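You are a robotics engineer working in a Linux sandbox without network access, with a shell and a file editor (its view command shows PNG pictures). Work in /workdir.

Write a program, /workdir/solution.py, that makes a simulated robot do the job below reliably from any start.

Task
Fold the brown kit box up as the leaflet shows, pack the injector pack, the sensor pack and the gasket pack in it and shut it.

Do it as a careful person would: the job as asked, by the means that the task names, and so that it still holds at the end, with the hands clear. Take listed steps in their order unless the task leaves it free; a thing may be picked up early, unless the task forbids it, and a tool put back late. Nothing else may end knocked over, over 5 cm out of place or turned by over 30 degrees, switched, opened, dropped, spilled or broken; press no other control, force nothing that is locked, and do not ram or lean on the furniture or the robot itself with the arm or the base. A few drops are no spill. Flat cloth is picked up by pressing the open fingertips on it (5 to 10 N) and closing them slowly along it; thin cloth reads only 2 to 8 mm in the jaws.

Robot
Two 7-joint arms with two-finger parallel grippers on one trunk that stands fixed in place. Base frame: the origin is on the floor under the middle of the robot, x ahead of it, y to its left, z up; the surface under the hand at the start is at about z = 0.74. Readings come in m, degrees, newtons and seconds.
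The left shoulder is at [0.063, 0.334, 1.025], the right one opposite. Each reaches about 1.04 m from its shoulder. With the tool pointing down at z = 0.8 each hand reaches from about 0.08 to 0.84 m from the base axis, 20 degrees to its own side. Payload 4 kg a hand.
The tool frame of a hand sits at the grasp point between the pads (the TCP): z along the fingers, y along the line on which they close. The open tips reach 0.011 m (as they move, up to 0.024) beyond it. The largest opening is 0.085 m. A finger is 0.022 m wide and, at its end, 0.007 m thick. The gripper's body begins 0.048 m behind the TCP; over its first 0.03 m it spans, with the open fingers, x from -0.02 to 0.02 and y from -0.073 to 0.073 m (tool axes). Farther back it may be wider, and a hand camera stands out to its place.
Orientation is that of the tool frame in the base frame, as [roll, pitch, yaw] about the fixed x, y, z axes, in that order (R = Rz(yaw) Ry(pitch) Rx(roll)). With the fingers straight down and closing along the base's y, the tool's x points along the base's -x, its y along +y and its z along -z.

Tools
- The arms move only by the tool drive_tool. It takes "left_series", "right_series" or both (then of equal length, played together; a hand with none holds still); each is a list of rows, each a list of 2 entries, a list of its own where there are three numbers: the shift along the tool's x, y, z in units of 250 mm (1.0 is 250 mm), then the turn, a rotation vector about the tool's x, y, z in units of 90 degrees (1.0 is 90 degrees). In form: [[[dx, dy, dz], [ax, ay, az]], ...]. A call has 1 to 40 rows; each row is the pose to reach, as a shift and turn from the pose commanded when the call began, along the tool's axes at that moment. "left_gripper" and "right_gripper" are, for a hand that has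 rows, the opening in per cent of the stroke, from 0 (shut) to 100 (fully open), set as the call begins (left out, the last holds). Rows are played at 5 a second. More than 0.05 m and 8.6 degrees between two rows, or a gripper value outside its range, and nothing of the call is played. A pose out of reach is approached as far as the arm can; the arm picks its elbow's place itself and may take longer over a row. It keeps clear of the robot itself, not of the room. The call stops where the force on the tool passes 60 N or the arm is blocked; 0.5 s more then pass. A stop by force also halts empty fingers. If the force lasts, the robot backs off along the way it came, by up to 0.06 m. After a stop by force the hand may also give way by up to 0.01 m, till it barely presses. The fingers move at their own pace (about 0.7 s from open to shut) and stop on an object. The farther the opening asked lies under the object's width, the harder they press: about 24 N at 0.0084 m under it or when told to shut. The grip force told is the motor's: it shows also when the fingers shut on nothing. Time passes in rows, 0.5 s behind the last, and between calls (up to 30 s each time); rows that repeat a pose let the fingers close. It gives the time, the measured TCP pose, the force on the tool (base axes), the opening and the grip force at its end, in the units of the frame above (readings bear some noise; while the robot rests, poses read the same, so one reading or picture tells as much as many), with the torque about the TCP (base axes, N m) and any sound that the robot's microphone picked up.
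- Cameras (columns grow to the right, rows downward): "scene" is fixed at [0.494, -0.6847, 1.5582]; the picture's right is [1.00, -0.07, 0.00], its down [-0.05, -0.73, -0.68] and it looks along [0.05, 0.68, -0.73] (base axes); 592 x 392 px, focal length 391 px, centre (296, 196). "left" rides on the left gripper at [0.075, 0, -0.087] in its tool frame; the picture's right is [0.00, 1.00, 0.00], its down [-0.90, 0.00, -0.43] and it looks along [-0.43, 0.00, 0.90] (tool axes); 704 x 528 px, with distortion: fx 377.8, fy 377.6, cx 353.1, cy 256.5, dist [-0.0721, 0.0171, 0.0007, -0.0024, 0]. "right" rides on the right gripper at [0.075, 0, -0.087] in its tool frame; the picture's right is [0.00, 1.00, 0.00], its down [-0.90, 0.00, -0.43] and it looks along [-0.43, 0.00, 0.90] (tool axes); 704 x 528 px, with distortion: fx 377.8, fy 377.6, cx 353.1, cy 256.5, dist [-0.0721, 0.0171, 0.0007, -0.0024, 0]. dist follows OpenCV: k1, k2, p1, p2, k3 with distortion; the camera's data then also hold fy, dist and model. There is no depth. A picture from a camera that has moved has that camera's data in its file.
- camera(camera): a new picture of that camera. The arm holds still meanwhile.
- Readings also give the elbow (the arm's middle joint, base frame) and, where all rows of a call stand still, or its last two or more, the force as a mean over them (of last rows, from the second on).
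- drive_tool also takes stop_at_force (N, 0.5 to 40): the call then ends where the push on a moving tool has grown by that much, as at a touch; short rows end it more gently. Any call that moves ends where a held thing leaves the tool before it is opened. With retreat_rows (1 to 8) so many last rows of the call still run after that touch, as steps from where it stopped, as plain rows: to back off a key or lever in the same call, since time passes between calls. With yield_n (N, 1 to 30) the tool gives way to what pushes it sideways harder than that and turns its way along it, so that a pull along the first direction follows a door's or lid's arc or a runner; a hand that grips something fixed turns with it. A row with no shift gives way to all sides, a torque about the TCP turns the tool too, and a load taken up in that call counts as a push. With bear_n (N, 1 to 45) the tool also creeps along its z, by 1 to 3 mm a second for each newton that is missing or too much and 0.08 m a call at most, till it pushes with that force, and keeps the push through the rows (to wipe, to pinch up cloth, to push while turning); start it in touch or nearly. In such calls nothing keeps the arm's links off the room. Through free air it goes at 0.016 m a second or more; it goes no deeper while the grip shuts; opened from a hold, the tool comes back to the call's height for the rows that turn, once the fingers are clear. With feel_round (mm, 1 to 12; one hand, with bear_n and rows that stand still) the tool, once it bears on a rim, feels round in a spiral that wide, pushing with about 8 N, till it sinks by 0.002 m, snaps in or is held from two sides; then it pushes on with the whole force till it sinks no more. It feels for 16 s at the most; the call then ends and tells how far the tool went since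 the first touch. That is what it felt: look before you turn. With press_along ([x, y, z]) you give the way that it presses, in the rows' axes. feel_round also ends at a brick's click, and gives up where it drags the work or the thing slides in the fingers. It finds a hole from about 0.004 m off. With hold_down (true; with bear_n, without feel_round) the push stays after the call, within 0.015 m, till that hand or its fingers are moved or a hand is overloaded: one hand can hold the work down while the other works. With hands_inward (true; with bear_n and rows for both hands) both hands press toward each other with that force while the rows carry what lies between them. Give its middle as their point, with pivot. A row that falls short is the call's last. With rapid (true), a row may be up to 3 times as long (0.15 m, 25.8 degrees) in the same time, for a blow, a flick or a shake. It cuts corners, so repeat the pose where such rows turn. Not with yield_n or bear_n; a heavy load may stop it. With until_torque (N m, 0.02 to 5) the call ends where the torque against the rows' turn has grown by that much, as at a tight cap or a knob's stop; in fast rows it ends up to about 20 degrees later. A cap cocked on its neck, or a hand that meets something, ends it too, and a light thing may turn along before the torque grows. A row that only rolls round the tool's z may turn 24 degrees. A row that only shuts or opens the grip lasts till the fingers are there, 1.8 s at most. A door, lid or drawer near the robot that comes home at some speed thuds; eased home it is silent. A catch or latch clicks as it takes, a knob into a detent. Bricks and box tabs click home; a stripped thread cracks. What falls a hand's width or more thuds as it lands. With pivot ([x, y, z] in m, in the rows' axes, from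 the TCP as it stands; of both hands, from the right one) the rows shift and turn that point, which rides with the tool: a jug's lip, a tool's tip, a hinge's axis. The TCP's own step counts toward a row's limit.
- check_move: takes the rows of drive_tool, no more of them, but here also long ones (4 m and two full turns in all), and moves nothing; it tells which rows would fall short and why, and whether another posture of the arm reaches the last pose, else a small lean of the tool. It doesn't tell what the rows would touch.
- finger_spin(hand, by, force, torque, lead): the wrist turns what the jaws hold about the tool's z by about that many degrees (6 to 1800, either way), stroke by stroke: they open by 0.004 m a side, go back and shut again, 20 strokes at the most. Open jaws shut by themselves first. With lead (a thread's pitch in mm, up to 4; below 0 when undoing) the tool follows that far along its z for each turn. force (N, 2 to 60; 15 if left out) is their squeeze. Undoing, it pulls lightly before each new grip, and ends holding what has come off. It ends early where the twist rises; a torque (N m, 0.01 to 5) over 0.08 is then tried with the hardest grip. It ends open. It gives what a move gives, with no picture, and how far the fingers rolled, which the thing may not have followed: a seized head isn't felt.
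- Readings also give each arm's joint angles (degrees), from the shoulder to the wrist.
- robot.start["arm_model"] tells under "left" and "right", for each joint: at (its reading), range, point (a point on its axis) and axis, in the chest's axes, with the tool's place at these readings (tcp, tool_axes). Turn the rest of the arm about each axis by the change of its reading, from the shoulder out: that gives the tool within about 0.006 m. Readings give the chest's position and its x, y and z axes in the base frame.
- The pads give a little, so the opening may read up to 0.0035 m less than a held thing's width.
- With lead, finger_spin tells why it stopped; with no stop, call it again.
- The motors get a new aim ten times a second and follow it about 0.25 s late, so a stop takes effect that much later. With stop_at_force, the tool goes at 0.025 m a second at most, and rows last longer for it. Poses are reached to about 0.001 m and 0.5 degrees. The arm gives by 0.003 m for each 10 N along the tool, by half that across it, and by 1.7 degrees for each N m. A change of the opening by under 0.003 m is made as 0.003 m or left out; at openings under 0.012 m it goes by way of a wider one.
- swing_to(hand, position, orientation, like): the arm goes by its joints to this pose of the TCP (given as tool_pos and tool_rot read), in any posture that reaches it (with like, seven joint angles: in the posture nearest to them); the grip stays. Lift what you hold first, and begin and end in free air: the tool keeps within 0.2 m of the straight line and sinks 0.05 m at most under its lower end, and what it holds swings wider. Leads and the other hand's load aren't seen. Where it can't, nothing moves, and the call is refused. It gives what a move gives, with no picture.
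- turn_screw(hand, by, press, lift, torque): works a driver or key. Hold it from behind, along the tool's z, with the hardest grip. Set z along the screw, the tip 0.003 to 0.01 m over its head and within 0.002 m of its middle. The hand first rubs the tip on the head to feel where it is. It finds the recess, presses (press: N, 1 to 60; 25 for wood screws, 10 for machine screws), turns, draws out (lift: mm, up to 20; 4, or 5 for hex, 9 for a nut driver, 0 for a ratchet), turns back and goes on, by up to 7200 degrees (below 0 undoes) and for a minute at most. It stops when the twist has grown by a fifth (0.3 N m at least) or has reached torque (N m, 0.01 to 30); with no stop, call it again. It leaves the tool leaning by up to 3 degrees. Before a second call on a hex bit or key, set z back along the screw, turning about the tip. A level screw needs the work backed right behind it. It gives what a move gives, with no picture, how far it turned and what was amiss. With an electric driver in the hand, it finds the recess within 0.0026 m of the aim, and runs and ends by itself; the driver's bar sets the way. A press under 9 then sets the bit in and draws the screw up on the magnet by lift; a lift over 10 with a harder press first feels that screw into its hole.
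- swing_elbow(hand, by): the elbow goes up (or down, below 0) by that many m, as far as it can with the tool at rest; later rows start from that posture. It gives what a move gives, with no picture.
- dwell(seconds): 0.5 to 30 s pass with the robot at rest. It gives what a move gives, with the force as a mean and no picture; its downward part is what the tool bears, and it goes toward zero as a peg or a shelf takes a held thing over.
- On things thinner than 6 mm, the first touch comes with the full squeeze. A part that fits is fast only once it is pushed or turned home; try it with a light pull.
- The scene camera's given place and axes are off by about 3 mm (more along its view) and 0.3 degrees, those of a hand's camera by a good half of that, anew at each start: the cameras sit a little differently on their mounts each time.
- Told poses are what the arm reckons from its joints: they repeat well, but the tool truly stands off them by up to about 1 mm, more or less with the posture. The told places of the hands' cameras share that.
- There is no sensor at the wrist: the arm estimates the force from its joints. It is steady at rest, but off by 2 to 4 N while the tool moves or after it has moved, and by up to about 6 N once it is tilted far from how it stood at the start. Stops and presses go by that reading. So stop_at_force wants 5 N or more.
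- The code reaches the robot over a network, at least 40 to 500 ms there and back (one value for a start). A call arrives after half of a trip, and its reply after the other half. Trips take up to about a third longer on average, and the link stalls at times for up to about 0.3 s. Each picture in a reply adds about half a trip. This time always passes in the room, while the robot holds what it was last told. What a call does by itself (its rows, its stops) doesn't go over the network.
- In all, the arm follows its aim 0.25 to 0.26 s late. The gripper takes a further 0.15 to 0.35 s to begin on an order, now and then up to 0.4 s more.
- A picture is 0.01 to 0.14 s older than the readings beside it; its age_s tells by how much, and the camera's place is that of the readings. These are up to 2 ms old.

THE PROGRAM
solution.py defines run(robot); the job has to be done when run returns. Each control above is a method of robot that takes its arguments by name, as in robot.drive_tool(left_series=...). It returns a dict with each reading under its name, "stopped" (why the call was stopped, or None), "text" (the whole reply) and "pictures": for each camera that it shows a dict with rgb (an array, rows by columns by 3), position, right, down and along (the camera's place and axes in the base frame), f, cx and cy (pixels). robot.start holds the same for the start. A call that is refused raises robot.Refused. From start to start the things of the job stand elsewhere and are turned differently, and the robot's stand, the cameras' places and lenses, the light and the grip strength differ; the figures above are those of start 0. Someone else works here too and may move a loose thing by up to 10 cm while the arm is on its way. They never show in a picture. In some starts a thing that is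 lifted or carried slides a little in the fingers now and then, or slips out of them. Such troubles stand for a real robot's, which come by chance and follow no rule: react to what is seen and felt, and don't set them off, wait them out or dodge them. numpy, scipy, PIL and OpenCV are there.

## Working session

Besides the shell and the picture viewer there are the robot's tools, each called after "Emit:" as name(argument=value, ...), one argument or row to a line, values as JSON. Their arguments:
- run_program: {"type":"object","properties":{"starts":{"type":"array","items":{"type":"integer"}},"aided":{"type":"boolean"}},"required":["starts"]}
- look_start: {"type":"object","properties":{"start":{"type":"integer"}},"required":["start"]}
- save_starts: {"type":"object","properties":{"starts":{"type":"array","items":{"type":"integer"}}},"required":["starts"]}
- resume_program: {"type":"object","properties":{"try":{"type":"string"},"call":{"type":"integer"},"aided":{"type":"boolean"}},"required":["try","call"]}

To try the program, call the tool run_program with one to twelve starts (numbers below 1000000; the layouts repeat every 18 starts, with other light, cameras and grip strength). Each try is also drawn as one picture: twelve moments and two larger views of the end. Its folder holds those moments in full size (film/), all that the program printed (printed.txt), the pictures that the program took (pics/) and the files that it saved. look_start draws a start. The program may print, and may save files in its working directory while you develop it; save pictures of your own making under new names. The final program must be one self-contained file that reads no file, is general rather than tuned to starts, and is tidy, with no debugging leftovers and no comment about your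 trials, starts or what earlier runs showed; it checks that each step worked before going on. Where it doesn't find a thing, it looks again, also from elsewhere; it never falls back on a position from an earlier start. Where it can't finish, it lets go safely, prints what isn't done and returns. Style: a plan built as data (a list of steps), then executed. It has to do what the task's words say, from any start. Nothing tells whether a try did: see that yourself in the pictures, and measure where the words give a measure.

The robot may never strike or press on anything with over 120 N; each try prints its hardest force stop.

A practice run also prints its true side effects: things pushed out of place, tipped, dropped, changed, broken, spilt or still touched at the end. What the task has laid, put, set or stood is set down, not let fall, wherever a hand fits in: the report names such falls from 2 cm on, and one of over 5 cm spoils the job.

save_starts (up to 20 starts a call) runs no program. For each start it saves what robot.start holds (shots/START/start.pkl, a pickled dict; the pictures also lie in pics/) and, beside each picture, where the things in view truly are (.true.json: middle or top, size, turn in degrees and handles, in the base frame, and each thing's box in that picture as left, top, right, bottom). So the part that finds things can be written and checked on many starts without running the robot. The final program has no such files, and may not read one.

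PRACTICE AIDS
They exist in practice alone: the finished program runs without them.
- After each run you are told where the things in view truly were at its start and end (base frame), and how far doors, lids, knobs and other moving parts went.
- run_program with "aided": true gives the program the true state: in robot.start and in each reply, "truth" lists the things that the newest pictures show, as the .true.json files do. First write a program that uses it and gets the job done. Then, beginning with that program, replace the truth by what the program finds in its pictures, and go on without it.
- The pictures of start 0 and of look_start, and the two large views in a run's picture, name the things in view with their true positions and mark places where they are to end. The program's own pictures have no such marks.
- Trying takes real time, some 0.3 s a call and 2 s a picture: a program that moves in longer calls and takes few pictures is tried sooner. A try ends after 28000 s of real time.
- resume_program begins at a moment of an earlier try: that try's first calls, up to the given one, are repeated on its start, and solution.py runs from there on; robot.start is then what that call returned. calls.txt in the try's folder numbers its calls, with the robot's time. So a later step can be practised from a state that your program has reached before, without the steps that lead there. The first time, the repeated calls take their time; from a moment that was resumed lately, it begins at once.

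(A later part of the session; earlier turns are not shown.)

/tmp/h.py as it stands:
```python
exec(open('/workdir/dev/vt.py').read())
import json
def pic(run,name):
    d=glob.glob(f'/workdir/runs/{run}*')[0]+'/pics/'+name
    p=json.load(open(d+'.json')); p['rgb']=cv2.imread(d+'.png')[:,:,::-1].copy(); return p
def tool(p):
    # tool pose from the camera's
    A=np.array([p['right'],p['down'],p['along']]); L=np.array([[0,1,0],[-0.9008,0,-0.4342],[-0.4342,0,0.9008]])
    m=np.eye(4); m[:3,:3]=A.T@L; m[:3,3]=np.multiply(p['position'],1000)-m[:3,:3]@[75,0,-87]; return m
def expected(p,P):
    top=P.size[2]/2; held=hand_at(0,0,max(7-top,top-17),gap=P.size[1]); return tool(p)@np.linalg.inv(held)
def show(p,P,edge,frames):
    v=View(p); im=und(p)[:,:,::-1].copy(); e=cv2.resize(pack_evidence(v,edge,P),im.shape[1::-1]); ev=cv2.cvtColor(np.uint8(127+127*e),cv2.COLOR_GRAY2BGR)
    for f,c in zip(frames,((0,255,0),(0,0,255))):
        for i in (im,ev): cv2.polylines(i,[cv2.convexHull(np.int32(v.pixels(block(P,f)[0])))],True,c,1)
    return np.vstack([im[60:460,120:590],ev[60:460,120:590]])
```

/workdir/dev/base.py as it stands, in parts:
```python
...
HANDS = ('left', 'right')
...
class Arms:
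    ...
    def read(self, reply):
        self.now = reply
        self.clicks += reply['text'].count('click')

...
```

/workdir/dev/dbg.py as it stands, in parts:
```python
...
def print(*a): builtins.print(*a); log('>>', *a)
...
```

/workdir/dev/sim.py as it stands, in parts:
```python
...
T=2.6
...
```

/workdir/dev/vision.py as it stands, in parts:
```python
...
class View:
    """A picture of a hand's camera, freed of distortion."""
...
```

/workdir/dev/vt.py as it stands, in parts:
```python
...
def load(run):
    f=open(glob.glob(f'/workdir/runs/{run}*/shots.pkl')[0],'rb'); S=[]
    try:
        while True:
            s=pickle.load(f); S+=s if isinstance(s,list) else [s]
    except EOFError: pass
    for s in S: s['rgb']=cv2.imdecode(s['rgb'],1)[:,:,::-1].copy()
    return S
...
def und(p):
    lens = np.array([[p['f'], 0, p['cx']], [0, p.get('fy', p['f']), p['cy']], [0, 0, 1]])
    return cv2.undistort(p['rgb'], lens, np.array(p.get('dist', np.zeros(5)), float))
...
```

View /tmp/a.png

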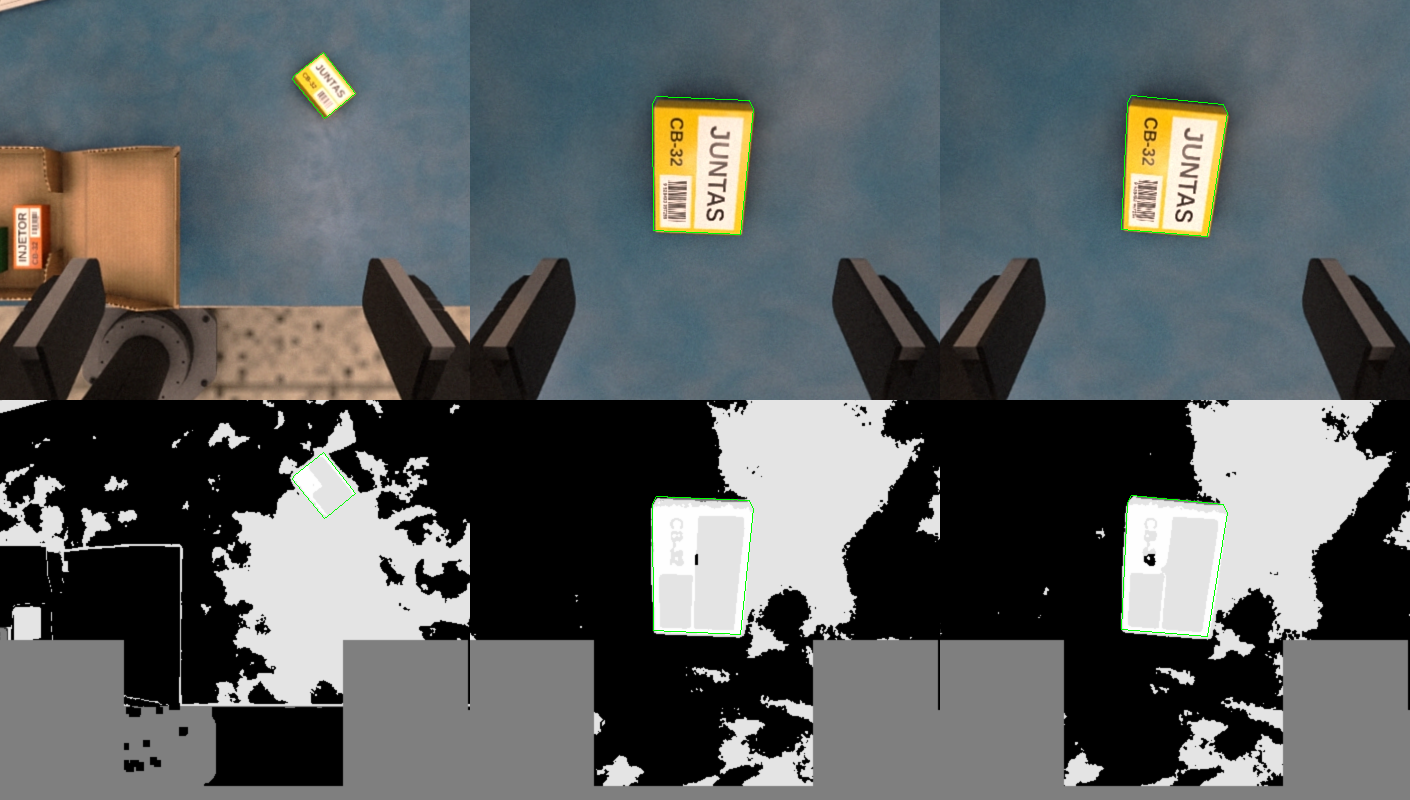

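```bash
cd /workdir; ls shots | wc -l; ls shots | tr '\n' ' '; ls shots/$(ls shots | head -1) shots/$(ls shots | head -1)/pics; ls runs | wc -l; ls runs/*/shots.pkl | wc -l; du -sh runs; nproc; free -g | head -2; cat dev/base.py
```

```text
18
0 1 10 11 12 13 14 15 16 17 2 3 4 5 6 7 8 9 shots/0:
pics
start.pkl

shots/0/pics:
000_left.json
000_left.png
000_left.true.json
000_right.json
000_right.png
000_right.true.json
000_scene.json
000_scene.png
000_scene.true.json
104
63
3.0G	runs
2
               total        used        free      shared  buff/cache   available
Mem:               3           0           3           0           0           3
"""Folds the brown kit box, packs the injector, sensor and gasket packs in it and shuts it.

The hand cameras find the blank, the angles of its creases and the packs by fitting their shapes to the pictures.
PLAN lists the steps. For each, the box is brought to a place at the table's edge, worked on and looked at again,
and a step that has not worked is repeated. Lengths are in mm and angles in degrees.
"""
import re
from collections import namedtuple

import cv2
import numpy as np
from scipy.spatial.transform import Rotation

HANDS = ('left', 'right')
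SIDE = {'left': 1, 'right': -1}
OTHER = {'left': 'right', 'right': 'left'}
TABLE = 740.0                           # height of the table top
CARD = 2.6                              # thickness of the card
TIP = 23.6                              # from the TCP to the shut fingertips
PAD = 11.0                              # half the width of a finger
SHOULDER = np.array([63.0, 334.0, 1025.0])
UPPER_ARM, FOREARM, WRIST = 421.0, 314.0, 306.0
REACH = (262.0, 722.0)                  # from the shoulder to the wrist
POSTURE = [0, 30, 0, 85, 0, 70, 0]      # joint angles with the elbow up
GENTLE = 12                             # N at which a feeling move ends


# ---------------------------------------------------------------- frames

def sin(a):
    return np.sin(np.radians(a))


def cos(a):
    return np.cos(np.radians(a))


def shift(x=0.0, y=0.0, z=0.0):
    m = np.eye(4)
    m[:3, 3] = x, y, z
    return m


def turn(axis, angle):
    i, j = {'x': (1, 2), 'y': (2, 0), 'z': (0, 1)}[axis]
    m = np.eye(4)
    m[i, i] = m[j, j] = cos(angle)
    m[j, i] = sin(angle)
    m[i, j] = -m[j, i]
    return m


def flat(x, y, yaw):
    """A frame that lies on the table."""
    return shift(x, y, TABLE) @ turn('z', yaw)


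def heading(frame):
    return np.degrees(np.arctan2(frame[1, 0], frame[0, 0]))


def tip_depth(gap):
    """How far the fingertips stand beyond the TCP at this opening."""
    return np.sqrt(57.5 ** 2 - (gap / 2 - 5.6) ** 2) - 33.6


def hand_at(x, y, z, lean=0.0, side=0.0, spin=0.0, gap=0.0, point=(0.0, 0.0)):
    """Tool pose with a point of the fingertips at x, y, z. The wrist leans toward +x by
    lean and toward +y by side; with spin 0 the jaws close along y and the camera is at +x."""
    return (shift(x, y, z) @ turn('y', lean) @ turn('x', -side) @ turn('z', spin) @ turn('x', 180)
            @ shift(-point[0], -point[1], -tip_depth(gap)))


def between(a, b, t):
    m = np.eye(4)
    spin = Rotation.from_matrix(a[:3, :3].T @ b[:3, :3]).as_rotvec()
    m[:3, :3] = a[:3, :3] @ Rotation.from_rotvec(spin * t).as_matrix()
    m[:3, 3] = a[:3, 3] + (b[:3, 3] - a[:3, 3]) * t
    return m


def apart(a, b):
    """Distance and angle between two poses."""
    return (np.linalg.norm(a[:3, 3] - b[:3, 3]),
            np.degrees(Rotation.from_matrix(a[:3, :3].T @ b[:3, :3]).magnitude()))


def fill(last, poses, step):
    """The poses with enough others between them for the rows of a move."""
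    out = []
    for pose in poses:
        distance, angle = apart(last, pose)
        n = int(max(1, np.ceil(distance / step), np.ceil(angle / 8.4)))
        out += [between(last, pose, i / n) for i in range(1, n + 1)]
        last = pose
    return out


def row(m):
    """A shift and turn of the tool as a row of drive_tool."""
    return [list(m[:3, 3] / 250), list(Rotation.from_matrix(m[:3, :3]).as_rotvec() / (np.pi / 2))]


def arm_span(hand, pose):
    """From the shoulder to the wrist."""
    return (pose @ [0, 0, -WRIST, 1])[:3] - SHOULDER * [1, SIDE[hand], 1]


def wrist_bend(hand, pose):
    """The angle between the forearm and the fingers, with the elbow up."""
    span = arm_span(hand, pose)
    length = np.linalg.norm(span)
    at_wrist = np.arccos((FOREARM ** 2 + length ** 2 - UPPER_ARM ** 2) / (2 * FOREARM * length))
    drop = np.degrees(at_wrist - np.arcsin(span[2] / length))
    forearm = turn('z', np.degrees(np.arctan2(span[1], span[0]))) @ turn('y', drop)
    return np.degrees(np.arccos(forearm[:3, 0] @ pose[:3, 2]))


def reaches(hand, pose):
    return REACH[0] < np.linalg.norm(arm_span(hand, pose)) < REACH[1] and wrist_bend(hand, pose) < 105


def within_reach(hand, pose):
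    """The pose, shifted ahead or back as far as the arm needs."""
    span = arm_span(hand, pose)
    ahead = np.sqrt(np.maximum(np.square(REACH) - span[1] ** 2 - span[2] ** 2, 0))
    return shift(np.clip(span[0], *ahead) - span[0]) @ pose


class Failed(Exception):
    pass


# ---------------------------------------------------------------- arms

class Arms:
    """Moves the hands through poses given in the base frame."""

    def __init__(self, robot):
        self.robot = robot
        self.now = robot.start
        self.aim = {h: self.pose(h) for h in HANDS}
        self.mount = {h: np.zeros(3) for h in HANDS}   # how far each camera sits off its given place
        self.clicks = 0

    def read(self, reply):
        self.now = reply
        self.clicks += reply['text'].count('click')

    def pose(self, hand):
        m = shift(*np.multiply(self.now[hand + '_tool_pos'], 1000))
        m[:3, :3] = Rotation.from_euler('xyz', self.now[hand + '_tool_rot'], degrees=True).as_matrix()
        return m

    def gap(self, hand):
        return self.now[hand + '_finger_gap'] * 1000

    def move(self, ways, gaps=None, step=48.0, holding=False, **options):
        """Plays ways, a list of poses for each hand that moves, and sets the jaws to gaps as it begins.
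        Card that slides from between the fingers ends the move only if the hand is meant to be holding something."""
        gaps = gaps or {}
        ways = {h: ways.get(h, [self.aim[h]]) for h in HANDS if h in ways or h in gaps}
        while ways:
            ways = {h: fill(self.aim[h], way, step) for h, way in ways.items()}
            count = max(map(len, ways.values()))
            ways = {h: way + way[-1:] * (count - len(way)) for h, way in ways.items()}
            call = {h + '_gripper': min(100.0, g / 0.85) for h, g in gaps.items()}
            for h, way in ways.items():
                call[h + '_series'] = [row(m) for m in np.linalg.inv(self.aim[h]) @ np.array(way[:40])]
            self.read(self.robot.drive_tool(**call, **options))
            gaps, done, stop = {}, min(count, 40), self.now['stopped']
            if 'out of reach' in self.now['text']:
                self.aim = {h: self.pose(h) for h in HANDS}
                raise Failed('a pose was out of reach')
            if stop:
                self.aim = {h: self.pose(h) for h in HANDS}
                if holding or 'held thing' not in stop:
                    raise Failed(stop)
                done = min(count - 1, int(re.search(r'row (\d+)', self.now['text']).group(1)))
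            else:
                self.aim.update({h: way[done - 1] for h, way in ways.items()})
            ways = {h: way[done:] for h, way in ways.items() if done < count}

    def tried(self, ways, gaps=None, **options):
        """A move that may end early. Tells whether it went all the way."""
        try:
            self.move(ways, gaps, **options)
        except Failed:
            return False
        return True

    def firm(self, poses, rounds=2):
        """Corrects the hands' aims by what the arms give under load."""
        for _ in range(rounds):
            lags = {h: p[:3, 3] - self.pose(h)[:3, 3] for h, p in poses.items()}
            if max(map(np.linalg.norm, lags.values())) > 1.2:
                self.move({h: [shift(*lag) @ self.aim[h]] for h, lag in lags.items()})

    def swing(self, hand, pose):
        """Takes the hand to a pose with the elbow up."""
        angles = Rotation.from_matrix(pose[:3, :3]).as_euler('xyz', degrees=True)
        try:
            self.read(self.robot.swing_to(hand=hand, position=list(pose[:3, 3] / 1000), orientation=list(angles), like=POSTURE))
        except self.robot.Refused as refusal:
            raise Failed(str(refusal))
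        self.aim = {h: self.pose(h) for h in HANDS}

    def upright(self, hand):
        """Whether the elbow is over the arm and the wrist is not turned over."""
        joints = np.array(self.now[hand + '_joint angles'])
        return -20 < joints[5] < 114 and abs(joints[[0, 2, 4]]).max() < 110 and abs(joints[6]) < 170

    def settle(self, hand):
        """The elbow wanders from move to move. This brings it back to the top."""
        joints = self.now[hand + '_joint angles']
        if joints[1] < 0 or abs(joints[2] * sin(joints[1])) > 8:
            self.swing(hand, self.aim[hand])

    def view(self, hand):
        """A picture from the resting hand. In free air it stands as commanded, which corrects an aim blurred by a stop."""
        if np.greater(apart(self.pose(hand), self.aim[hand]), (1.8, 0.9)).any():
            self.aim[hand] = self.pose(hand)
        return View(self.robot.camera(camera=hand)['pictures'][hand], self.mount[hand])

    def wait(self, seconds):
        self.read(self.robot.dwell(seconds=seconds))

    def raised(self, hand, height):
        """The hand's pose, lifted so that the TCP is at least this high over the table."""
        return shift(z=max(0.0, TABLE + height - self.aim[hand][2, 3])) @ self.aim[hand]

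    def lift(self, hand, height):
        """Raises a hand as far as it goes. If its wrist is at its end, it turns upright on the way."""
        pose = self.raised(hand, height)
        if not self.tried({hand: [within_reach(hand, pose)]}):
            self.tried({hand: [within_reach(hand, hand_at(*pose[:3, 3], spin=heading(pose)))]})

    def stages(self, hand, pose, height):
        """A way up, across and down to a pose. The wrist never spins through the half turn."""
        start = self.raised(hand, height)
        end = shift(z=max(0.0, TABLE + height - pose[2, 3])) @ pose
        middle = between(start, end, 0.5)
        a, b = heading(start), heading(end)
        if abs(a - b) > 150:
            middle[:3, :3] = hand_at(0, 0, 0, spin=(a + b) / 2)[:3, :3]
        return [self.aim[hand], within_reach(hand, start), middle, within_reach(hand, end), pose]

    def travel(self, poses, height, then=None, gaps=None):
        """Takes the hands to these poses at a safe height, in step with each other, and on through those in then."""
        stages = {h: self.stages(h, p, height) for h, p in poses.items()}
        ways = {h: [] for h in poses}
        for i in range(4):
            rows = max(len(fill(s[i], [s[i + 1]], 46)) for s in stages.values())
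            for h, s in stages.items():
                way = [between(s[i], s[i + 1], (n + 1) / rows) for n in range(rows)]
                ways[h] += [within_reach(h, p) for p in way] if i in (1, 2) else way
        self.move({h: way + (then or {}).get(h, []) for h, way in ways.items()}, gaps)
```

```bash
cd /workdir; sed -n 280,405p dev/steps.py
```

```text
            tilts = [10, *np.linspace(10, 0, 8)]
            arms.move({hand: [under(10, -8)] + [under(t, 2) for t in tilts], other: [astride(-9, t) for t in [10, *tilts]]})
            first, path = kept_up(0), []
        else:
            spot = (*pin, 0, 15 * SIDE[other], 90 * SIDE[other]) if seesaw else pin
            down = self.with_lid(self.pin(spot, 2)) + [self.pin(spot, z) for z in (-press / 2, -press)]
            self.go({other: shift(z=10) @ down[0], hand: finger(first, -21)}, {other: down}, dict.fromkeys(HANDS, 0))
            path = [finger(first, -8), finger(first)]
        self.state['on lid'] = int(self.state['back wall'] > 8)
        self.mark('set')
        sweep = np.linspace(first, angle, int((angle - first) / 9) + 2)
        arms.move({hand: path + [finger(a, np.interp(a, (30, 70), (2.5, 0))) for a in sweep]})
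        arms.firm({hand: finger(angle)}, firm)
        arms.wait(hold)
        self.mark('folded')
        way = [finger(a) for a in np.linspace(angle, back or 0.55 * angle - 15, 6)[1:]]
        way.append(shift(*frame[:3, :3] @ [12, 0, 25]) @ way[-1])
        arms.move({hand: way + [shift(z=50) @ way[-1]], other: self.unpin(other, 7, 110)})
        self.state[panel] = 0.6 * (links[0][1] if links else angle) - 3
        if links:
            self.state.update({'wall top': 56.0, 'inner wall': 23.0})

    def turn_ears(self, left, right, angle=155):
        """Turns two diagonal ears in. Each hand grips one, so that they hold the box between them."""
        arms, ears = self.arms, {'left': left, 'right': right}
        angle = min(angle + self.extra, 168)

        def grip(hand, a, up=34):
            far, front = (1 if ears[hand].startswith('far') else -1), SIDE[hand]
            side = self.state['far side' if far > 0 else 'near side']
            crease = self.box @ shift(101.5 * far, 83.5 * front, CARD / 2) @ turn('y', (90 - side) * far)
            return crease @ turn('z', a * far * front) @ hand_at(0, 36 * front, up, spin=-90 * far * front)

        start = {h: self.state[ears[h]] for h in HANDS}
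        self.go({h: grip(h, start[h], 60) for h in HANDS}, gaps=dict.fromkeys(HANDS, 36))
        arms.move({h: [grip(h, start[h])] for h in HANDS}, stop_at_force=GENTLE)
        arms.move({}, dict.fromkeys(HANDS, 0))
        self.mark('shut')
        if not all(1.5 < arms.gap(h) < 6 for h in HANDS):
            raise Failed('an ear was missed')
        arms.move({h: [grip(h, a) for a in np.linspace(start[h], angle, 24)] for h in HANDS})
        arms.wait(3)
        self.mark('folded')
        arms.move({h: [grip(h, a) for a in np.linspace(angle, 90, 10)] for h in HANDS})
        arms.move({h: [grip(h, 90)] * 3 + [grip(h, 90, 90)] for h in HANDS}, dict.fromkeys(HANDS, 22))
        self.state.update({left: 87.0, right: 87.0})

    def roll_front(self):
        """Raises the front wall with one finger, rolls the inner wall over the ears with the other and presses its tabs home."""
        arms, front = self.arms, min(self.state['front wall'] - 3, 78)

        def astride(height, gap, off=0.0, lean=0.0, wall=90):
            """The hand over the front wall, with the outer fingertip at this height of the wall's outer face."""
            return (self.box @ shift(0, 86.5, CARD / 2) @ turn('x', wall - 90)
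                    @ hand_at(0, CARD / 2 + off, height - CARD / 2, side=lean, gap=gap, point=(0, -gap / 2)))

        spot = (10, -45, 0, -18, -90)
        pin = [self.pin(spot, -7)]
        self.go({'right': self.pin(spot, 12), 'left': astride(80, 46, 7, 15, front)},
                {'right': [self.pin(spot, 2), self.pin(spot, -4)] + pin, 'left': [astride(44, 46, 7, 15, front)]},
                {'left': 46, 'right': 0})
        self.mark('set')
        arms.move({'left': [astride(44, 46, np.interp(a, (front, front + 12), (7, -1)), 15, a) for a in np.linspace(front, 90, 8)]
                   + [astride(37, 46, 0, 12), astride(31, 46, 0, 8)]})
        self.mark('down')
        arms.move({'left': [astride(z, 32, 0, 6) for z in (31, 30, 26, 22)], 'right': pin}, {'left': 32})
        arms.move({'left': [astride(z, 24, 0, 2) for z in (22, 21, 17, 14)], 'right': pin}, {'left': 24})
        self.mark('24')
        arms.move({'left': [astride(12, 22, 0, -2), astride(10, 22, 0, -4)], 'right': pin})
        arms.move({'left': [astride(10, 22, 0, -4)] * 3, 'right': pin}, {'left': 0})
        self.mark('shut')
        for lean in (6, -4) * 6:
            if arms.gap('left') < 10.5:
                break
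            arms.move({'left': [astride(12, arms.gap('left'), 2, lean)] * 3, 'right': pin})
            self.mark('rock')
        arms.move({'left': [astride(12, 9)] * 2, 'right': pin})
        arms.wait(2)
        arms.move({'left': [astride(12, 9)] * 4 + [astride(70, 9)], 'right': self.unpin('right', 6, 120)}, {'left': 24})
        self.mark('open')
        for u, low in ((0, 42), (-50, 40), (50, 40)):   # on the wall's top, until both tabs have clicked
            top = [self.box @ hand_at(u, 83.4, z, spin=90) for z in (70, 54, 50, 46, 46, low, low, low, 50, 60, 90)]
            self.go({'left': top[0]}, {'left': top[1:]}, {'left': 0})
            if arms.clicks >= 2:
                break
        self.state.update({'front wall': 90.0, 'wall top': 90.0, 'inner wall': 90.0})

    def lock_front(self):
        """From here on the front wall, the sides and the front ears hold one another square."""
        names = ['front wall', 'far side', 'near side', 'far front ear', 'near front ear']
        self.state.update(dict.fromkeys(names, 90.0))
        self.locked.update(names)

    def raise_back(self, lever=118, angle=93):
        """Folds the back wall upright. Lifting by the near wing, and not by the far end, leaves the lid's crease stiff."""
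        arms, spot, first = self.arms, (0, -35, 0, 15, 90), max(0.0, self.state['back wall'] - 12)

        def finger(a, inward=3.5):
            return (self.box @ shift(-142.3 + inward, -86.5 - lever * cos(a), lever * sin(a))
                    @ hand_at(0, 0, 0, -25, 24 + a / 5.5, point=(PAD, 0)) @ shift(z=18))

        self.go({'left': self.pin(spot, 12), 'right': finger(first, -25)}, {'left': [self.pin(spot, z) for z in (2, -5, -10)]},
                dict.fromkeys(HANDS, 0))
        arms.move({'right': [finger(first, -8), finger(first, 0)] + [finger(a) for a in np.linspace(first, angle, 24)]})
        self.mark('folded')
        arms.wait(2)
        arms.move({'right': [finger(a) for a in np.linspace(angle, 34, 10)] + [finger(34, -25), shift(z=100) @ finger(34, -25)],
                   'left': self.unpin('left', 11, 130)})
        self.state['back wall'] = 32.0

    def on_lid(self, back, lid, lever, off=0.0):
        """The right fingertips on the outside of the lid, this far from the lid's own crease."""
        a = back + lid
        v = 86.5 + 53.2 * cos(back) + lever * cos(a) + (CARD / 2 + off) * sin(a)
        z = CARD / 2 + 53.2 * sin(back) + lever * sin(a) - (CARD / 2 + off) * cos(a)
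        lean = np.interp(a, (10, 30, 55, 70, 90), (35, 47, 60, 48, 35))
        return self.box @ turn('z', -90) @ hand_at(v, 0, z, lean, point=(-PAD, 0))

    def on_wall(self, sign, off, z, gap=0):
        """Fingertips against the outside of the front (1) or back (-1) wall."""
        return self.box @ turn('z', 90 * sign) @ hand_at(87.8 + off, 0, z, 30, gap=gap, point=(-PAD, 0))

    def on_corner(self, rise, flap, ahead=0.0, above=0.0):
        """The open left hand astride the tuck flap's crease, with the lid this many degrees above level: one
        fingertip on the lid, the other on the flap."""
        gap, lever = 40, 27
```

```bash
cd /workdir; ls runs | tr '\n' ' '; echo; for d in runs/*; do n=$(ls $d/pics 2>/dev/null | grep -c png); echo -n "$(basename $d):$n "; done; echo; python3 - <<'E'
exec(open('/workdir/dev/vt.py').read())
import glob
r=sorted(glob.glob('runs/*/shots.pkl'))[-1]; print(r)
S=load(r.split('/')[1]); print(len(S), S[0].keys()); print(S[0].get('truth',[None])[:3]); print([t for t in S[0]['truth'] if 'pack' in t['name']])
E
cat shots/0/pics/000_left.true.json | head -50
```

```text
002_start0 003_start0 004_start0 005_start10 006_start10 007_start10 008_start10 009_start10 010_start10 011_start10 012_start10 013_start10 014_start10 015_start10 016_start10 017_start10 018_start10 019_start10 020_start10 021_start10 022_start10 023_start10 024_start10 025_start10 026_start10 027_start10 028_start10 029_start10 030_start10 031_start10 032_start10 033_start10 034_start12 034_start2 034_start4 034_start7 035_start7 036_start12 036_start15 036_start4 036_start5 037_start0 038_start20 038_start22 038_start25 038_start30 039_start25 040_start20 040_start21 040_start25 040_start30 041_start21 042_start21 042_start22 043_start21 044_start21 045_start21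 046_start21 047_start40 047_start41 047_start43 047_start44 048_start21 049_start36 049_start37 049_start38 049_start42 049_start45 049_start46 049_start47 049_start49 050_start46 051_start46 052_start46 053_start46 054_start46 055_start46 056_start46 057_start46 058_start46 059_start46 060_start47 061_start47 062_start108 062_start109 062_start110 062_start111 062_start112 062_start113 062_start114 062_start115 062_start116 063_start112 063_start115 064_start117 064_start118 064_start119 064_start120 064_start121 064_start122 064_start123 064_start124 064_start125 064_start130 
002_start0:0 003_start0:1 004_start0:0 005_start10:0 006_start10:0 007_start10:0 008_start10:0 009_start10:0 010_start10:0 011_start10:0 012_start10:0 013_start10:0 014_start10:0 015_start10:0 016_start10:0 017_start10:0 018_start10:0 019_start10:0 020_start10:0 021_start10:1 022_start10:0 023_start10:0 024_start10:0 025_start10:0 026_start10:0 027_start10:0 028_start10:0 029_start10:0 030_start10:0 031_start10:0 032_start10:0 033_start10:0 034_start12:0 034_start2:0 034_start4:0 034_start7:0 035_start7:0 036_start12:0 036_start15:0 036_start4:0 036_start5:0 037_start0:0 038_start20:0 038_start22:0 038_start25:0 038_start30:0 039_start25:0 040_start20:0 040_start21:0 040_start25:0 040_start30:0 041_start21:0 042_start21:0 042_start22:0 043_start21:0 044_start21:0 045_start21:8 046_start21:34 047_start40:69 047_start41:74 047_start43:69 047_start44:76 048_start21:8 049_start36:76 049_start37:69 049_start38:72 049_start42:69 049_start45:67 049_start46:179 049_start47:72 049_start49:72 050_start46:3 051_start46:3 052_start46:21 053_start46:69 054_start46:35 055_start46:48 056_start46:89 057_start46:15 058_start46:76 059_start46:125 060_start47:4 061_start47:8 062_start108:92 062_start109:78 062_start110:80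 062_start111:86 062_start112:89 062_start113:93 062_start114:81 062_start115:128 062_start116:80 063_start112:74 063_start115:74 064_start117:78 064_start118:159 064_start119:82 064_start120:82 064_start121:80 064_start122:80 064_start123:82 064_start124:88 064_start125:82 064_start130:95 
runs/061_start47/shots.pkl
8 dict_keys(['position', 'right', 'down', 'along', 'f', 'cx', 'cy', 'fy', 'dist', 'model', 'age_s', 'rgb', 'call', 'truth', 'hand', 'state', 'edge', 'locked'])
[{'name': 'brown kit box', 'centre': [0.485, 0.069, 0.741], 'size': [0.203, 0.173, 0.003], 'yaw': -179.0, 'tilt': 0, 'foot_top_z': [0.74, 0.743]}, {'name': 'injector pack', 'centre': [0.464, 0.021, 0.756], 'size': [0.09, 0.04, 0.027], 'yaw': 0.0, 'tilt': 0, 'foot_top_z': [0.743, 0.77]}, {'name': 'brown kit box inside', 'top': [0.485, 0.068, 0.743], 'size': [0.176, 0.136], 'yaw': -179.0}]
[{'name': 'injector pack', 'centre': [0.464, 0.021, 0.756], 'size': [0.09, 0.04, 0.027], 'yaw': 0.0, 'tilt': 0, 'foot_top_z': [0.743, 0.77]}, {'name': 'sensor pack', 'centre': [0.444, 0.088, 0.756], 'size': [0.065, 0.048, 0.026], 'yaw': 1.0, 'tilt': 0, 'foot_top_z': [0.743, 0.769]}, {'name': 'gasket pack', 'centre': [0.528, 0.079, 0.753], 'size': [0.075, 0.052, 0.02], 'yaw': 1.0, 'tilt': 0, 'foot_top_z': [0.743, 0.763]}]
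{"time_s": 0.0, "things": [{"name": "brown kit box", "centre": [0.599, 0.087, 0.741], "size": [0.203, 0.173, 0.003], "yaw": 169.0, "tilt": 0, "foot_top_z": [0.74, 0.743], "box": [55, 132, 221, 317]}, {"name": "injector pack", "centre": [0.742, 0.354, 0.753], "size": [0.09, 0.04, 0.027], "yaw": 3.0, "tilt": 0, "foot_top_z": [0.74, 0.767], "box": [354, 309, 389, 379]}, {"name": "brown kit box inside", "top": [0.599, 0.085, 0.743], "size": [0.176, 0.136], "yaw": 169.0}, {"name": "sensor pack", "centre": [0.564, 0.455, 0.753], "size": [0.065, 0.048, 0.026], "yaw": 111.0, "tilt": 0, "foot_top_z": [0.74, 0.766], "box": [432, 179, 506, 246]}, {"name": "gasket pack", "centre": [0.533, -0.337, 0.75], "size": [0.075, 0.052, 0.02], "yaw": -41.0, "tilt": 0, "foot_top_z": [0.74, 0.76]}, {"name": "brown kit box right back ear", "centre": [0.453, 0.0, 0.741], "handles": [[0.453, -0.023, 0.741]], "moves": "turns", "axis": [-0.98, 0.19, 0.0], "pivot": [0.457, 0.029, 0.741], "now": 0.0, "shut_open": [90.0, 0.0], "box": [-5, 77, 61, 136]}, {"name": "brown kit box right lid wing", "centre": [0.442, -0.112, 0.741], "handles": [[0.423, -0.121, 0.741]], "moves": "turns", "axis": [0.19, 0.98, 0.0], "pivot": [0.463, -0.113, 0.741], "now": 0.0, "shut_open": [90.0, 0.0], "box": [-22, 99, 4, 133]}, {"name": "brown kit box back wall", "centre": [0.578, -0.025, 0.741], "moves": "turns", "axis": [-0.98, 0.19, 0.0], "pivot": [0.583, 0.001, 0.741], "now": -0.0, "shut_open": [90.0, 0.0], "box": [4, 126, 81, 299]}, {"name": "brown kit box lid", "centre": [0.558, -0.131, 0.741], "moves": "turns", "axis": [-0.98, 0.19, 0.0], "pivot": [0.573, -0.051, 0.741], "now": 0.0, "shut_open": [90.0, 0.0], "box": [-24, 126, 40, 290]}, {"name": "brown kit box right side", "centre": [0.474, 0.111, 0.741], "moves": "turns",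 "axis": [0.19, 0.98, 0.0], "pivot": [0.5, 0.106, 0.741], "now": 0.0, "shut_open": [90.0, 0.0], "box": [50, 78, 221, 168]}, {"name": "brown kit box lid flap", "centre": [0.539, -0.232, 0.741], "handles": [[0.536, -0.247, 0.741]], "moves": "turns", "axis": [-0.98, 0.19, 0.0], "pivot": [0.543, -0.211, 0.741], "now": 0.0, "shut_open": [90.0, 0.0]}, {"name": "brown kit box right front ear", "centre": [0.495, 0.221, 0.741], "handles": [[0.503, 0.243, 0.741]], "moves": "turns", "axis": [0.98, -0.19, 0.0], "pivot": [0.489, 0.192, 0.741], "now": -0.0, "shut_open": [90.0, 0.0], "box": [216, 114, 278, 172]}, {"name": "brown kit box inner wall", "centre": [0.632, 0.256, 0.741], "handles": [[0.635, 0.274, 0.741]], "moves": "turns", "axis": [0.98, -0.19, 0.0], "pivot": [0.627, 0.23, 0.741], "now": -0.0, "shut_open": [90.0, 0.0], "box": [261, 177, 323, 332]}, {"name": "brown kit box wall top", "centre": [0.626, 0.227, 0.741], "moves": "turns", "axis": [0.98, -0.19, 0.0], "pivot": [0.626, 0.224, 0.741], "now": -0.0, "shut_open": [90.0, 0.0], "box": [256, 177, 276, 327]}, {"name": "brown kit box left lid wing", "centre": [0.673, -0.156, 0.741], "handles": [[0.687, -0.172, 0.741]], "moves": "turns", "axis": [-0.19, -0.98, 0.0], "pivot": [0.653, -0.149, 0.741], "now": 0.0, "shut_open": [90.0, 0.0], "box": [-24, 279, 34, 311]}, {"name": "brown kit box front wall", "centre": [0.621, 0.198, 0.741], "moves": "turns", "axis": [0.98, -0.19, 0.0], "pivot": [0.616, 0.172, 0.741], "now": -0.0, "shut_open": [90.0, 0.0], "box": [214, 164, 271, 329]}]}
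```

Emit:
save_starts(
  starts=[200,201,202,203,204,205,206,207,208,209,210,211,212,213,214,215,216,217,218,219],
)

```text
shots/200: start.pkl, pics/000_scene.true.json, pics/000_right.true.json, pics/000_left.true.json
shots/201: start.pkl, pics/000_scene.true.json, pics/000_right.true.json, pics/000_left.true.json
shots/202: start.pkl, pics/000_scene.true.json, pics/000_right.true.json, pics/000_left.true.json
shots/203: start.pkl, pics/000_scene.true.json, pics/000_right.true.json, pics/000_left.true.json
shots/204: start.pkl, pics/000_scene.true.json, pics/000_right.true.json, pics/000_left.true.json
shots/205: start.pkl, pics/000_scene.true.json, pics/000_right.true.json, pics/000_left.true.json
shots/206: start.pkl, pics/000_scene.true.json, pics/000_right.true.json, pics/000_left.true.json
shots/207: start.pkl, pics/000_scene.true.json, pics/000_right.true.json, pics/000_left.true.json
shots/208: start.pkl, pics/000_scene.true.json, pics/000_right.true.json, pics/000_left.true.json
shots/209: start.pkl, pics/000_scene.true.json, pics/000_right.true.json, pics/000_left.true.json
shots/210: start.pkl, pics/000_scene.true.json, pics/000_right.true.json, pics/000_left.true.json
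shots/211: start.pkl, pics/000_scene.true.json, pics/000_right.true.json, pics/000_left.true.json
shots/212: start.pkl, pics/000_scene.true.json, pics/000_right.true.json, pics/000_left.true.json
shots/213: start.pkl, pics/000_scene.true.json, pics/000_right.true.json, pics/000_left.true.json
shots/214: start.pkl, pics/000_scene.true.json, pics/000_right.true.json, pics/000_left.true.json
shots/215: start.pkl, pics/000_scene.true.json, pics/000_right.true.json, pics/000_left.true.json
shots/216: start.pkl, pics/000_scene.true.json, pics/000_right.true.json, pics/000_left.true.json
shots/217: start.pkl, pics/000_scene.true.json, pics/000_right.true.json, pics/000_left.true.json
shots/218: start.pkl, pics/000_scene.true.json, pics/000_right.true.json, pics/000_left.true.json
shots/219: start.pkl, pics/000_scene.true.json, pics/000_right.true.json, pics/000_left.true.json
```

Emit:
save_starts(
  starts=[220,221,222,223,224,225,226,227,228,229,230,231,232,233,234,235,236,237,238,239],
)

```text
shots/220: start.pkl, pics/000_scene.true.json, pics/000_right.true.json, pics/000_left.true.json
shots/221: start.pkl, pics/000_scene.true.json, pics/000_right.true.json, pics/000_left.true.json
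shots/222: start.pkl, pics/000_scene.true.json, pics/000_right.true.json, pics/000_left.true.json
shots/223: start.pkl, pics/000_scene.true.json, pics/000_right.true.json, pics/000_left.true.json
shots/224: start.pkl, pics/000_scene.true.json, pics/000_right.true.json, pics/000_left.true.json
shots/225: start.pkl, pics/000_scene.true.json, pics/000_right.true.json, pics/000_left.true.json
shots/226: start.pkl, pics/000_scene.true.json, pics/000_right.true.json, pics/000_left.true.json
shots/227: start.pkl, pics/000_scene.true.json, pics/000_right.true.json, pics/000_left.true.json
shots/228: start.pkl, pics/000_scene.true.json, pics/000_right.true.json, pics/000_left.true.json
shots/229: start.pkl, pics/000_scene.true.json, pics/000_right.true.json, pics/000_left.true.json
shots/230: start.pkl, pics/000_scene.true.json, pics/000_right.true.json, pics/000_left.true.json
shots/231: start.pkl, pics/000_scene.true.json, pics/000_right.true.json, pics/000_left.true.json
shots/232: start.pkl, pics/000_scene.true.json, pics/000_right.true.json, pics/000_left.true.json
shots/233: start.pkl, pics/000_scene.true.json, pics/000_right.true.json, pics/000_left.true.json
shots/234: start.pkl, pics/000_scene.true.json, pics/000_right.true.json, pics/000_left.true.json
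shots/235: start.pkl, pics/000_scene.true.json, pics/000_right.true.json, pics/000_left.true.json
shots/236: start.pkl, pics/000_scene.true.json, pics/000_right.true.json, pics/000_left.true.json
shots/237: start.pkl, pics/000_scene.true.json, pics/000_right.true.json, pics/000_left.true.json
shots/238: start.pkl, pics/000_scene.true.json, pics/000_right.true.json, pics/000_left.true.json
shots/239: start.pkl, pics/000_scene.true.json, pics/000_right.true.json, pics/000_left.true.json
```

Emit:
save_starts(
  starts=[240,241,242,243,244,245,246,247,248,249,250,251,252,253,254,255,256,257,258,259],
)

```text
shots/240: start.pkl, pics/000_scene.true.json, pics/000_right.true.json, pics/000_left.true.json
shots/241: start.pkl, pics/000_scene.true.json, pics/000_right.true.json, pics/000_left.true.json
shots/242: start.pkl, pics/000_scene.true.json, pics/000_right.true.json, pics/000_left.true.json
shots/243: start.pkl, pics/000_scene.true.json, pics/000_right.true.json, pics/000_left.true.json
shots/244: start.pkl, pics/000_scene.true.json, pics/000_right.true.json, pics/000_left.true.json
shots/245: start.pkl, pics/000_scene.true.json, pics/000_right.true.json, pics/000_left.true.json
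shots/246: start.pkl, pics/000_scene.true.json, pics/000_right.true.json, pics/000_left.true.json
shots/247: start.pkl, pics/000_scene.true.json, pics/000_right.true.json, pics/000_left.true.json
shots/248: start.pkl, pics/000_scene.true.json, pics/000_right.true.json, pics/000_left.true.json
shots/249: start.pkl, pics/000_scene.true.json, pics/000_right.true.json, pics/000_left.true.json
shots/250: start.pkl, pics/000_scene.true.json, pics/000_right.true.json, pics/000_left.true.json
shots/251: start.pkl, pics/000_scene.true.json, pics/000_right.true.json, pics/000_left.true.json
shots/252: start.pkl, pics/000_scene.true.json, pics/000_right.true.json, pics/000_left.true.json
shots/253: start.pkl, pics/000_scene.true.json, pics/000_right.true.json, pics/000_left.true.json
shots/254: start.pkl, pics/000_scene.true.json, pics/000_right.true.json, pics/000_left.true.json
shots/255: start.pkl, pics/000_scene.true.json, pics/000_right.true.json, pics/000_left.true.json
shots/256: start.pkl, pics/000_scene.true.json, pics/000_right.true.json, pics/000_left.true.json
shots/257: start.pkl, pics/000_scene.true.json, pics/000_right.true.json, pics/000_left.true.json
shots/258: start.pkl, pics/000_scene.true.json, pics/000_right.true.json, pics/000_left.true.json
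shots/259: start.pkl, pics/000_scene.true.json, pics/000_right.true.json, pics/000_left.true.json
```

```bash
cd /workdir; cat > /tmp/t2.py <<'E'
exec(open('/tmp/h.py').read())
import os
rows=[]
for s in sorted(map(int,os.listdir('shots'))):
    st=pickle.load(open(f'shots/{s}/start.pkl','rb'))
    for h in HANDS:
        p=st['pictures'][h]; rgb=p['rgb'].astype(float)
        v=View(p)
        g=np.vstack([rgb[470:525,20:130].reshape(-1,3),rgb[470:525,580:690].reshape(-1,3)]).mean(0)
        u=und(p).astype(float)
        on=v.clear&(v.ground[...,0]>480)&(v.ground[...,0]<900)&(abs(v.ground[...,1])<600)
        blueish=on&(v.warmth<0.02)&(v.hsv[...,2]<0.8)
        t=np.median(u[blueish],0) if blueish.sum()>300 else np.full(3,np.nan)
        c=np.median(u[on&v.card],0) if (on&v.card).sum()>300 else np.full(3,np.nan)
        rows.append((s,h,g,t,c,(v.table[blueish]).mean()))
pickle.dump(rows,open('/tmp/rows.pkl','wb'))
G=np.array([r[2] for r in rows]);T=np.array([r[3] for r in rows]);C=np.array([r[4] for r in rows])
def lr(a): return np.log(a[:,[0,2]]/a[:,[1]])
np.set_printoptions(precision=3)
for n,a in (('grip',lr(G)),('table',lr(T)),('card',lr(C)),('table-grip',lr(T)-lr(G)),('card-grip',lr(C)-lr(G)),('card-table',lr(C)-lr(T))):
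    print(n,'mean',np.nanmean(a,0),'sd',np.nanstd(a,0),'min',np.nanmin(a,0),'max',np.nanmax(a,0))
print('levels',[ (np.nanmin(a[:,1]),np.nanmedian(a[:,1]),np.nanmax(a[:,1])) for a in (G,T,C)])
o=np.argsort(lr(G)[:,0]-lr(G)[:,1])
for i in list(o[:5])+list(o[-8:]): print(rows[i][0],rows[i][1],G[i].round(),T[i],C[i],round(rows[i][5],2))
print('118:',[np.vstack([r[470:525,20:130].reshape(-1,3),r[470:525,580:690].reshape(-1,3)]).mean(0) for r in (pic('064_start118',n)['rgb'] for n in ('456_right','458_right','455_left'))])
W=[]
for i in list(o[:4])+list(o[-8:]):
    st=pickle.load(open(f'shots/{rows[i][0]}/start.pkl','rb')); W.append(cv2.resize(st['pictures'][rows[i][1]]['rgb'][:,:,::-1],None,fx=.6,fy=.6,interpolation=cv2.INTER_AREA))
cv2.imwrite('/tmp/a.png',np.vstack([np.hstack(W[i:i+4]) for i in (0,4,8)]))
E
python3 /tmp/t2.py
```

```text
grip mean [ 0.01  -0.028] sd [0.065 0.064] min [-0.17  -0.216] max [0.175 0.148]
table mean [-0.385  0.193] sd [0.061 0.035] min [-0.547  0.079] max [-0.216  0.279]
card mean [ 0.205 -0.304] sd [0.036 0.041] min [ 0.117 -0.417] max [ 0.288 -0.217]
table-grip mean [-0.395  0.222] sd [0.052 0.039] min [-0.512  0.104] max [-0.261  0.318]
card-grip mean [ 0.194 -0.276] sd [0.049 0.038] min [ 0.076 -0.384] max [ 0.351 -0.191]
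card-table mean [ 0.589 -0.498] sd [0.059 0.022] min [ 0.45  -0.552] max [ 0.701 -0.458]
levels [(np.float64(10.55603305785124), np.float64(22.627561983471075), np.float64(40.92809917355372)), (np.float64(70.0), np.float64(103.0), np.float64(139.0)), (np.float64(108.0), np.float64(148.5), np.float64(204.0))]
246 right [17. 20. 23.] [ 55.  84. 108.] [148. 121.  96.] 0.95
239 right [16. 18. 21.] [ 59.  90. 112.] [162. 134. 104.] 0.99
221 left [15. 18. 20.] [ 57.  95. 121.] [158. 136. 107.] 0.92
16 right [20. 24. 26.] [ 61.  98. 121.] [168. 143. 110.] 0.94
222 right [12. 14. 15.] [ 50.  84. 107.] [139. 120.  96.] 0.79
201 right [27. 24. 21.] [ 83. 103. 119.] [213. 165. 114.] 0.96
231 left [17. 17. 13.] [57. 85. 92.] [161. 125.  83.] 0.97
250 right [18. 16. 14.] [ 66.  92. 104.] [170. 129.  90.] 0.97
219 left [34. 30. 26.] [ 80. 105. 123.] [201. 165. 112.] 0.96
240 left [24. 21. 18.] [ 71.  97. 111.] [185. 141.  95.] 0.96
256 right [22. 20. 17.] [64. 87. 96.] [164. 126.  83.] 0.96
233 left [26. 22. 19.] [ 78. 103. 121.] [200. 152. 106.] 0.97
232 left [27. 23. 20.] [ 74. 103. 120.] [208. 156. 111.] 0.94
118: [array([27.935, 22.089, 18.725]), array([22.562, 17.742, 15.223]), array([22.877, 22.653, 22.859])]
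```

View /tmp/a.png

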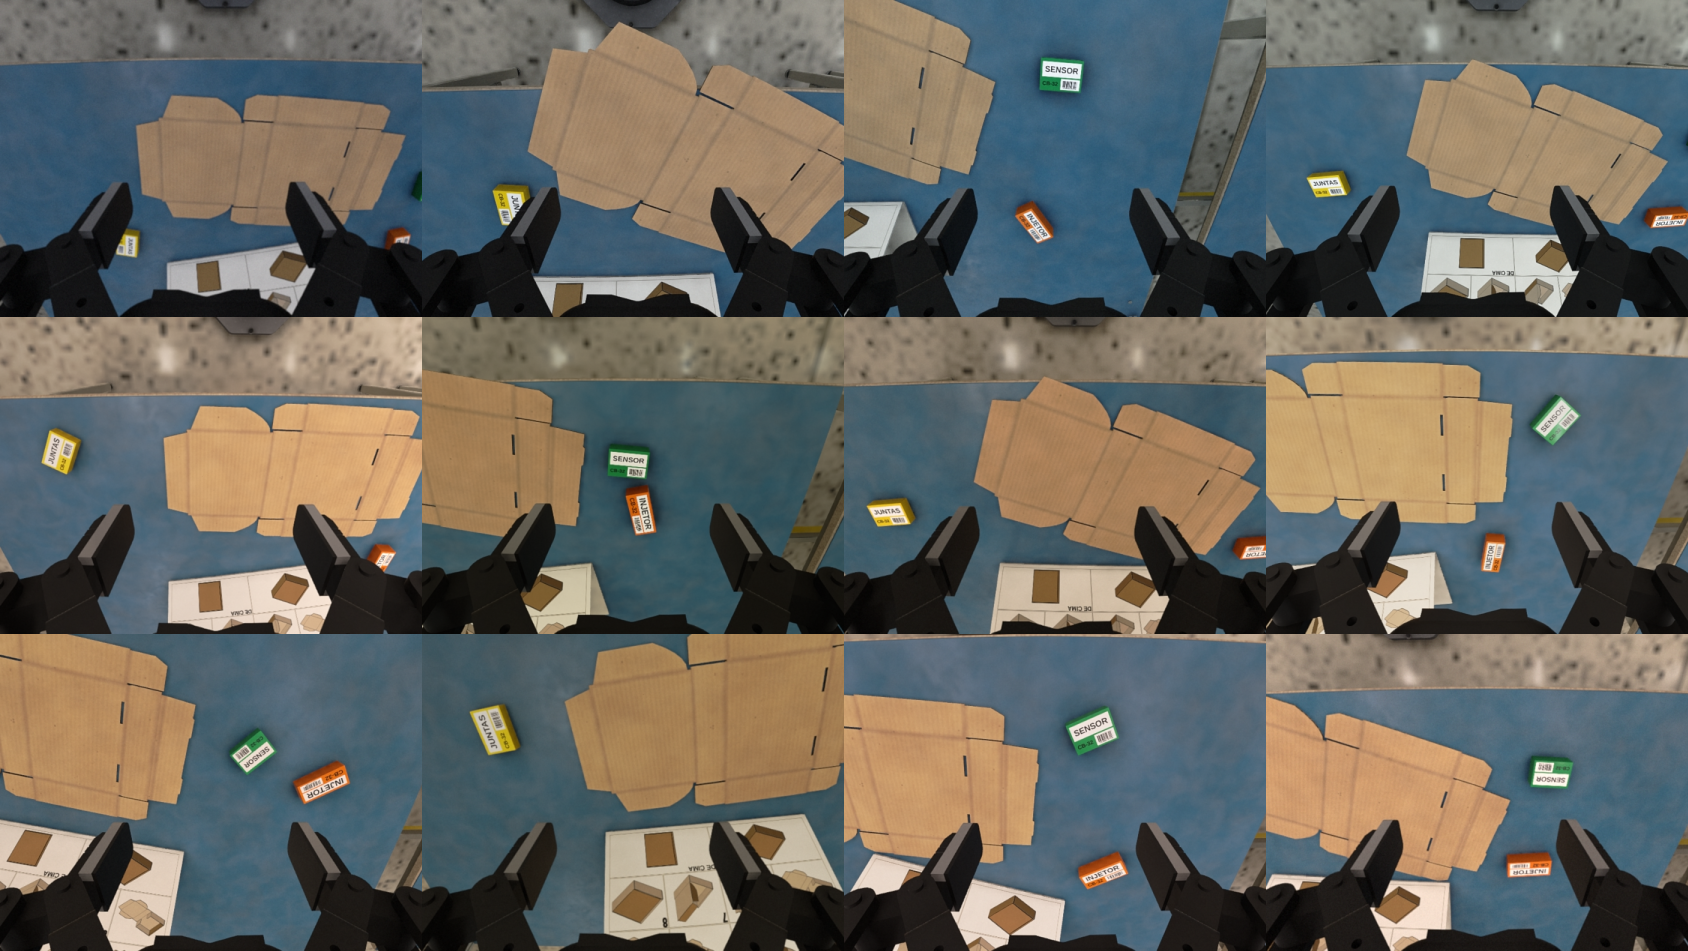

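```bash
cd /workdir; cat > /tmp/t3.py <<'E'
exec(open('/tmp/h.py').read())
import os
np.set_printoptions(precision=2)
def lr(a): return np.log(a[...,[0,2]]/a[...,[1]])
for run in ('064_start118','064_start117','064_start121'):
  for h in HANDS:
    ns=sorted(os.path.basename(f)[:-4] for f in glob.glob(f'runs/{run}/pics/*_{h}.png'))
    A=[];B=[];T=[]
    for n in ns:
        p=pic(run,n); r=p['rgb'].astype(float)
        A.append(np.vstack([r[470:525,20:130].reshape(-1,3),r[470:525,580:690].reshape(-1,3)]).mean(0))
        B.append(r[512:527,300:400].reshape(-1,3).mean(0))
        v=View(p); u=und(p).astype(float)
        on=v.clear&(v.ground[...,0]>480)&(v.ground[...,0]<900)&(abs(v.ground[...,1])<600)&(v.warmth<0.02)&(v.hsv[...,2]<0.8)
        T.append(np.median(u[on],0) if on.sum()>500 else np.full(3,np.nan))
    A,B,T=map(np.array,(A,B,T))
    print(run,h,len(ns))
    for k,a in (('knuckle',A),('body',B),('table',T)):
        print('  ',k,'level',np.nanpercentile(a[:,1],[0,50,100]),'R',np.nanpercentile(lr(a)[:,0],[0,10,50,90,100]),'B',np.nanpercentile(lr(a)[:,1],[0,10,50,90,100]))
E
python3 /tmp/t3.py
```

```text
064_start118 left 68
   knuckle level [13.26 20.83 24.23] R [-0.17 -0.01  0.01  0.01  0.09] B [-0.07 -0.    0.01  0.03  0.14]
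   body level [12.84 22.61 29.14] R [-0.19 -0.04 -0.    0.    0.11] B [-0.1   0.01  0.01  0.04  0.2 ]
   table level [ 90. 104. 113.] R [-0.43 -0.4  -0.39 -0.36 -0.34] B [0.18 0.19 0.21 0.22 0.22]
064_start118 right 90
   knuckle level [15.13 19.64 23.92] R [0.18 0.22 0.24 0.24 0.25] B [-0.17 -0.17 -0.15 -0.14 -0.1 ]
   body level [19.94 25.98 38.51] R [0.07 0.1  0.22 0.25 0.26] B [-0.22 -0.2  -0.14 -0.05 -0.02]
   table level [ 86.  98. 111.] R [-0.25 -0.23 -0.21 -0.17 -0.12] B [0.07 0.08 0.1  0.1  0.11]
064_start117 left 39
   knuckle level [15.72 19.55 25.8 ] R [-0.19 -0.06 -0.05 -0.04  0.08] B [-0.16 -0.02 -0.01  0.    0.11]
   body level [15.3  19.65 25.53] R [-0.17 -0.1  -0.07 -0.05  0.08] B [-0.15 -0.03  0.01  0.03  0.13]
   table level [ 97. 115. 126.] R [-0.41 -0.4  -0.37 -0.36 -0.17] B [0.01 0.18 0.19 0.2  0.21]
064_start117 right 38
   knuckle level [13.01 19.95 27.1 ] R [-0.15 -0.06 -0.04 -0.03  0.  ] B [-0.08 -0.03 -0.02  0.    0.08]
   body level [14.28 27.31 52.92] R [-0.28 -0.05 -0.02  0.02  0.06] B [-0.16 -0.09 -0.05 -0.    0.14]
   table level [ 86.  103.5 115. ] R [-0.43 -0.39 -0.36 -0.33 -0.31] B [0.17 0.17 0.18 0.19 0.2 ]
064_start121 left 43
   knuckle level [18.97 25.66 32.35] R [-0.25 -0.1  -0.06 -0.04  0.04] B [-0.03  0.05  0.06  0.1   0.24]
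   body level [13.94 19.24 33.76] R [-0.39 -0.26 -0.15 -0.03  0.03] B [-0.03  0.05  0.15  0.25  0.28]
   table level [111.  124.5 143. ] R [-0.44 -0.38 -0.35 -0.33 -0.32] B [0.23 0.25 0.26 0.28 0.29]
064_start121 right 36
   knuckle level [12.93 26.63 32.1 ] R [-0.14 -0.03 -0.02 -0.   -0.  ] B [-0.01 -0.01  0.02  0.04  0.14]
   body level [15.18 19.03 25.51] R [-0.11 -0.05 -0.02  0.    0.02] B [-0.01 -0.01  0.03  0.04  0.08]
   table level [ 94. 107. 118.] R [-0.38 -0.35 -0.31 -0.29 -0.26] B [0.21 0.22 0.23 0.25 0.26]
```

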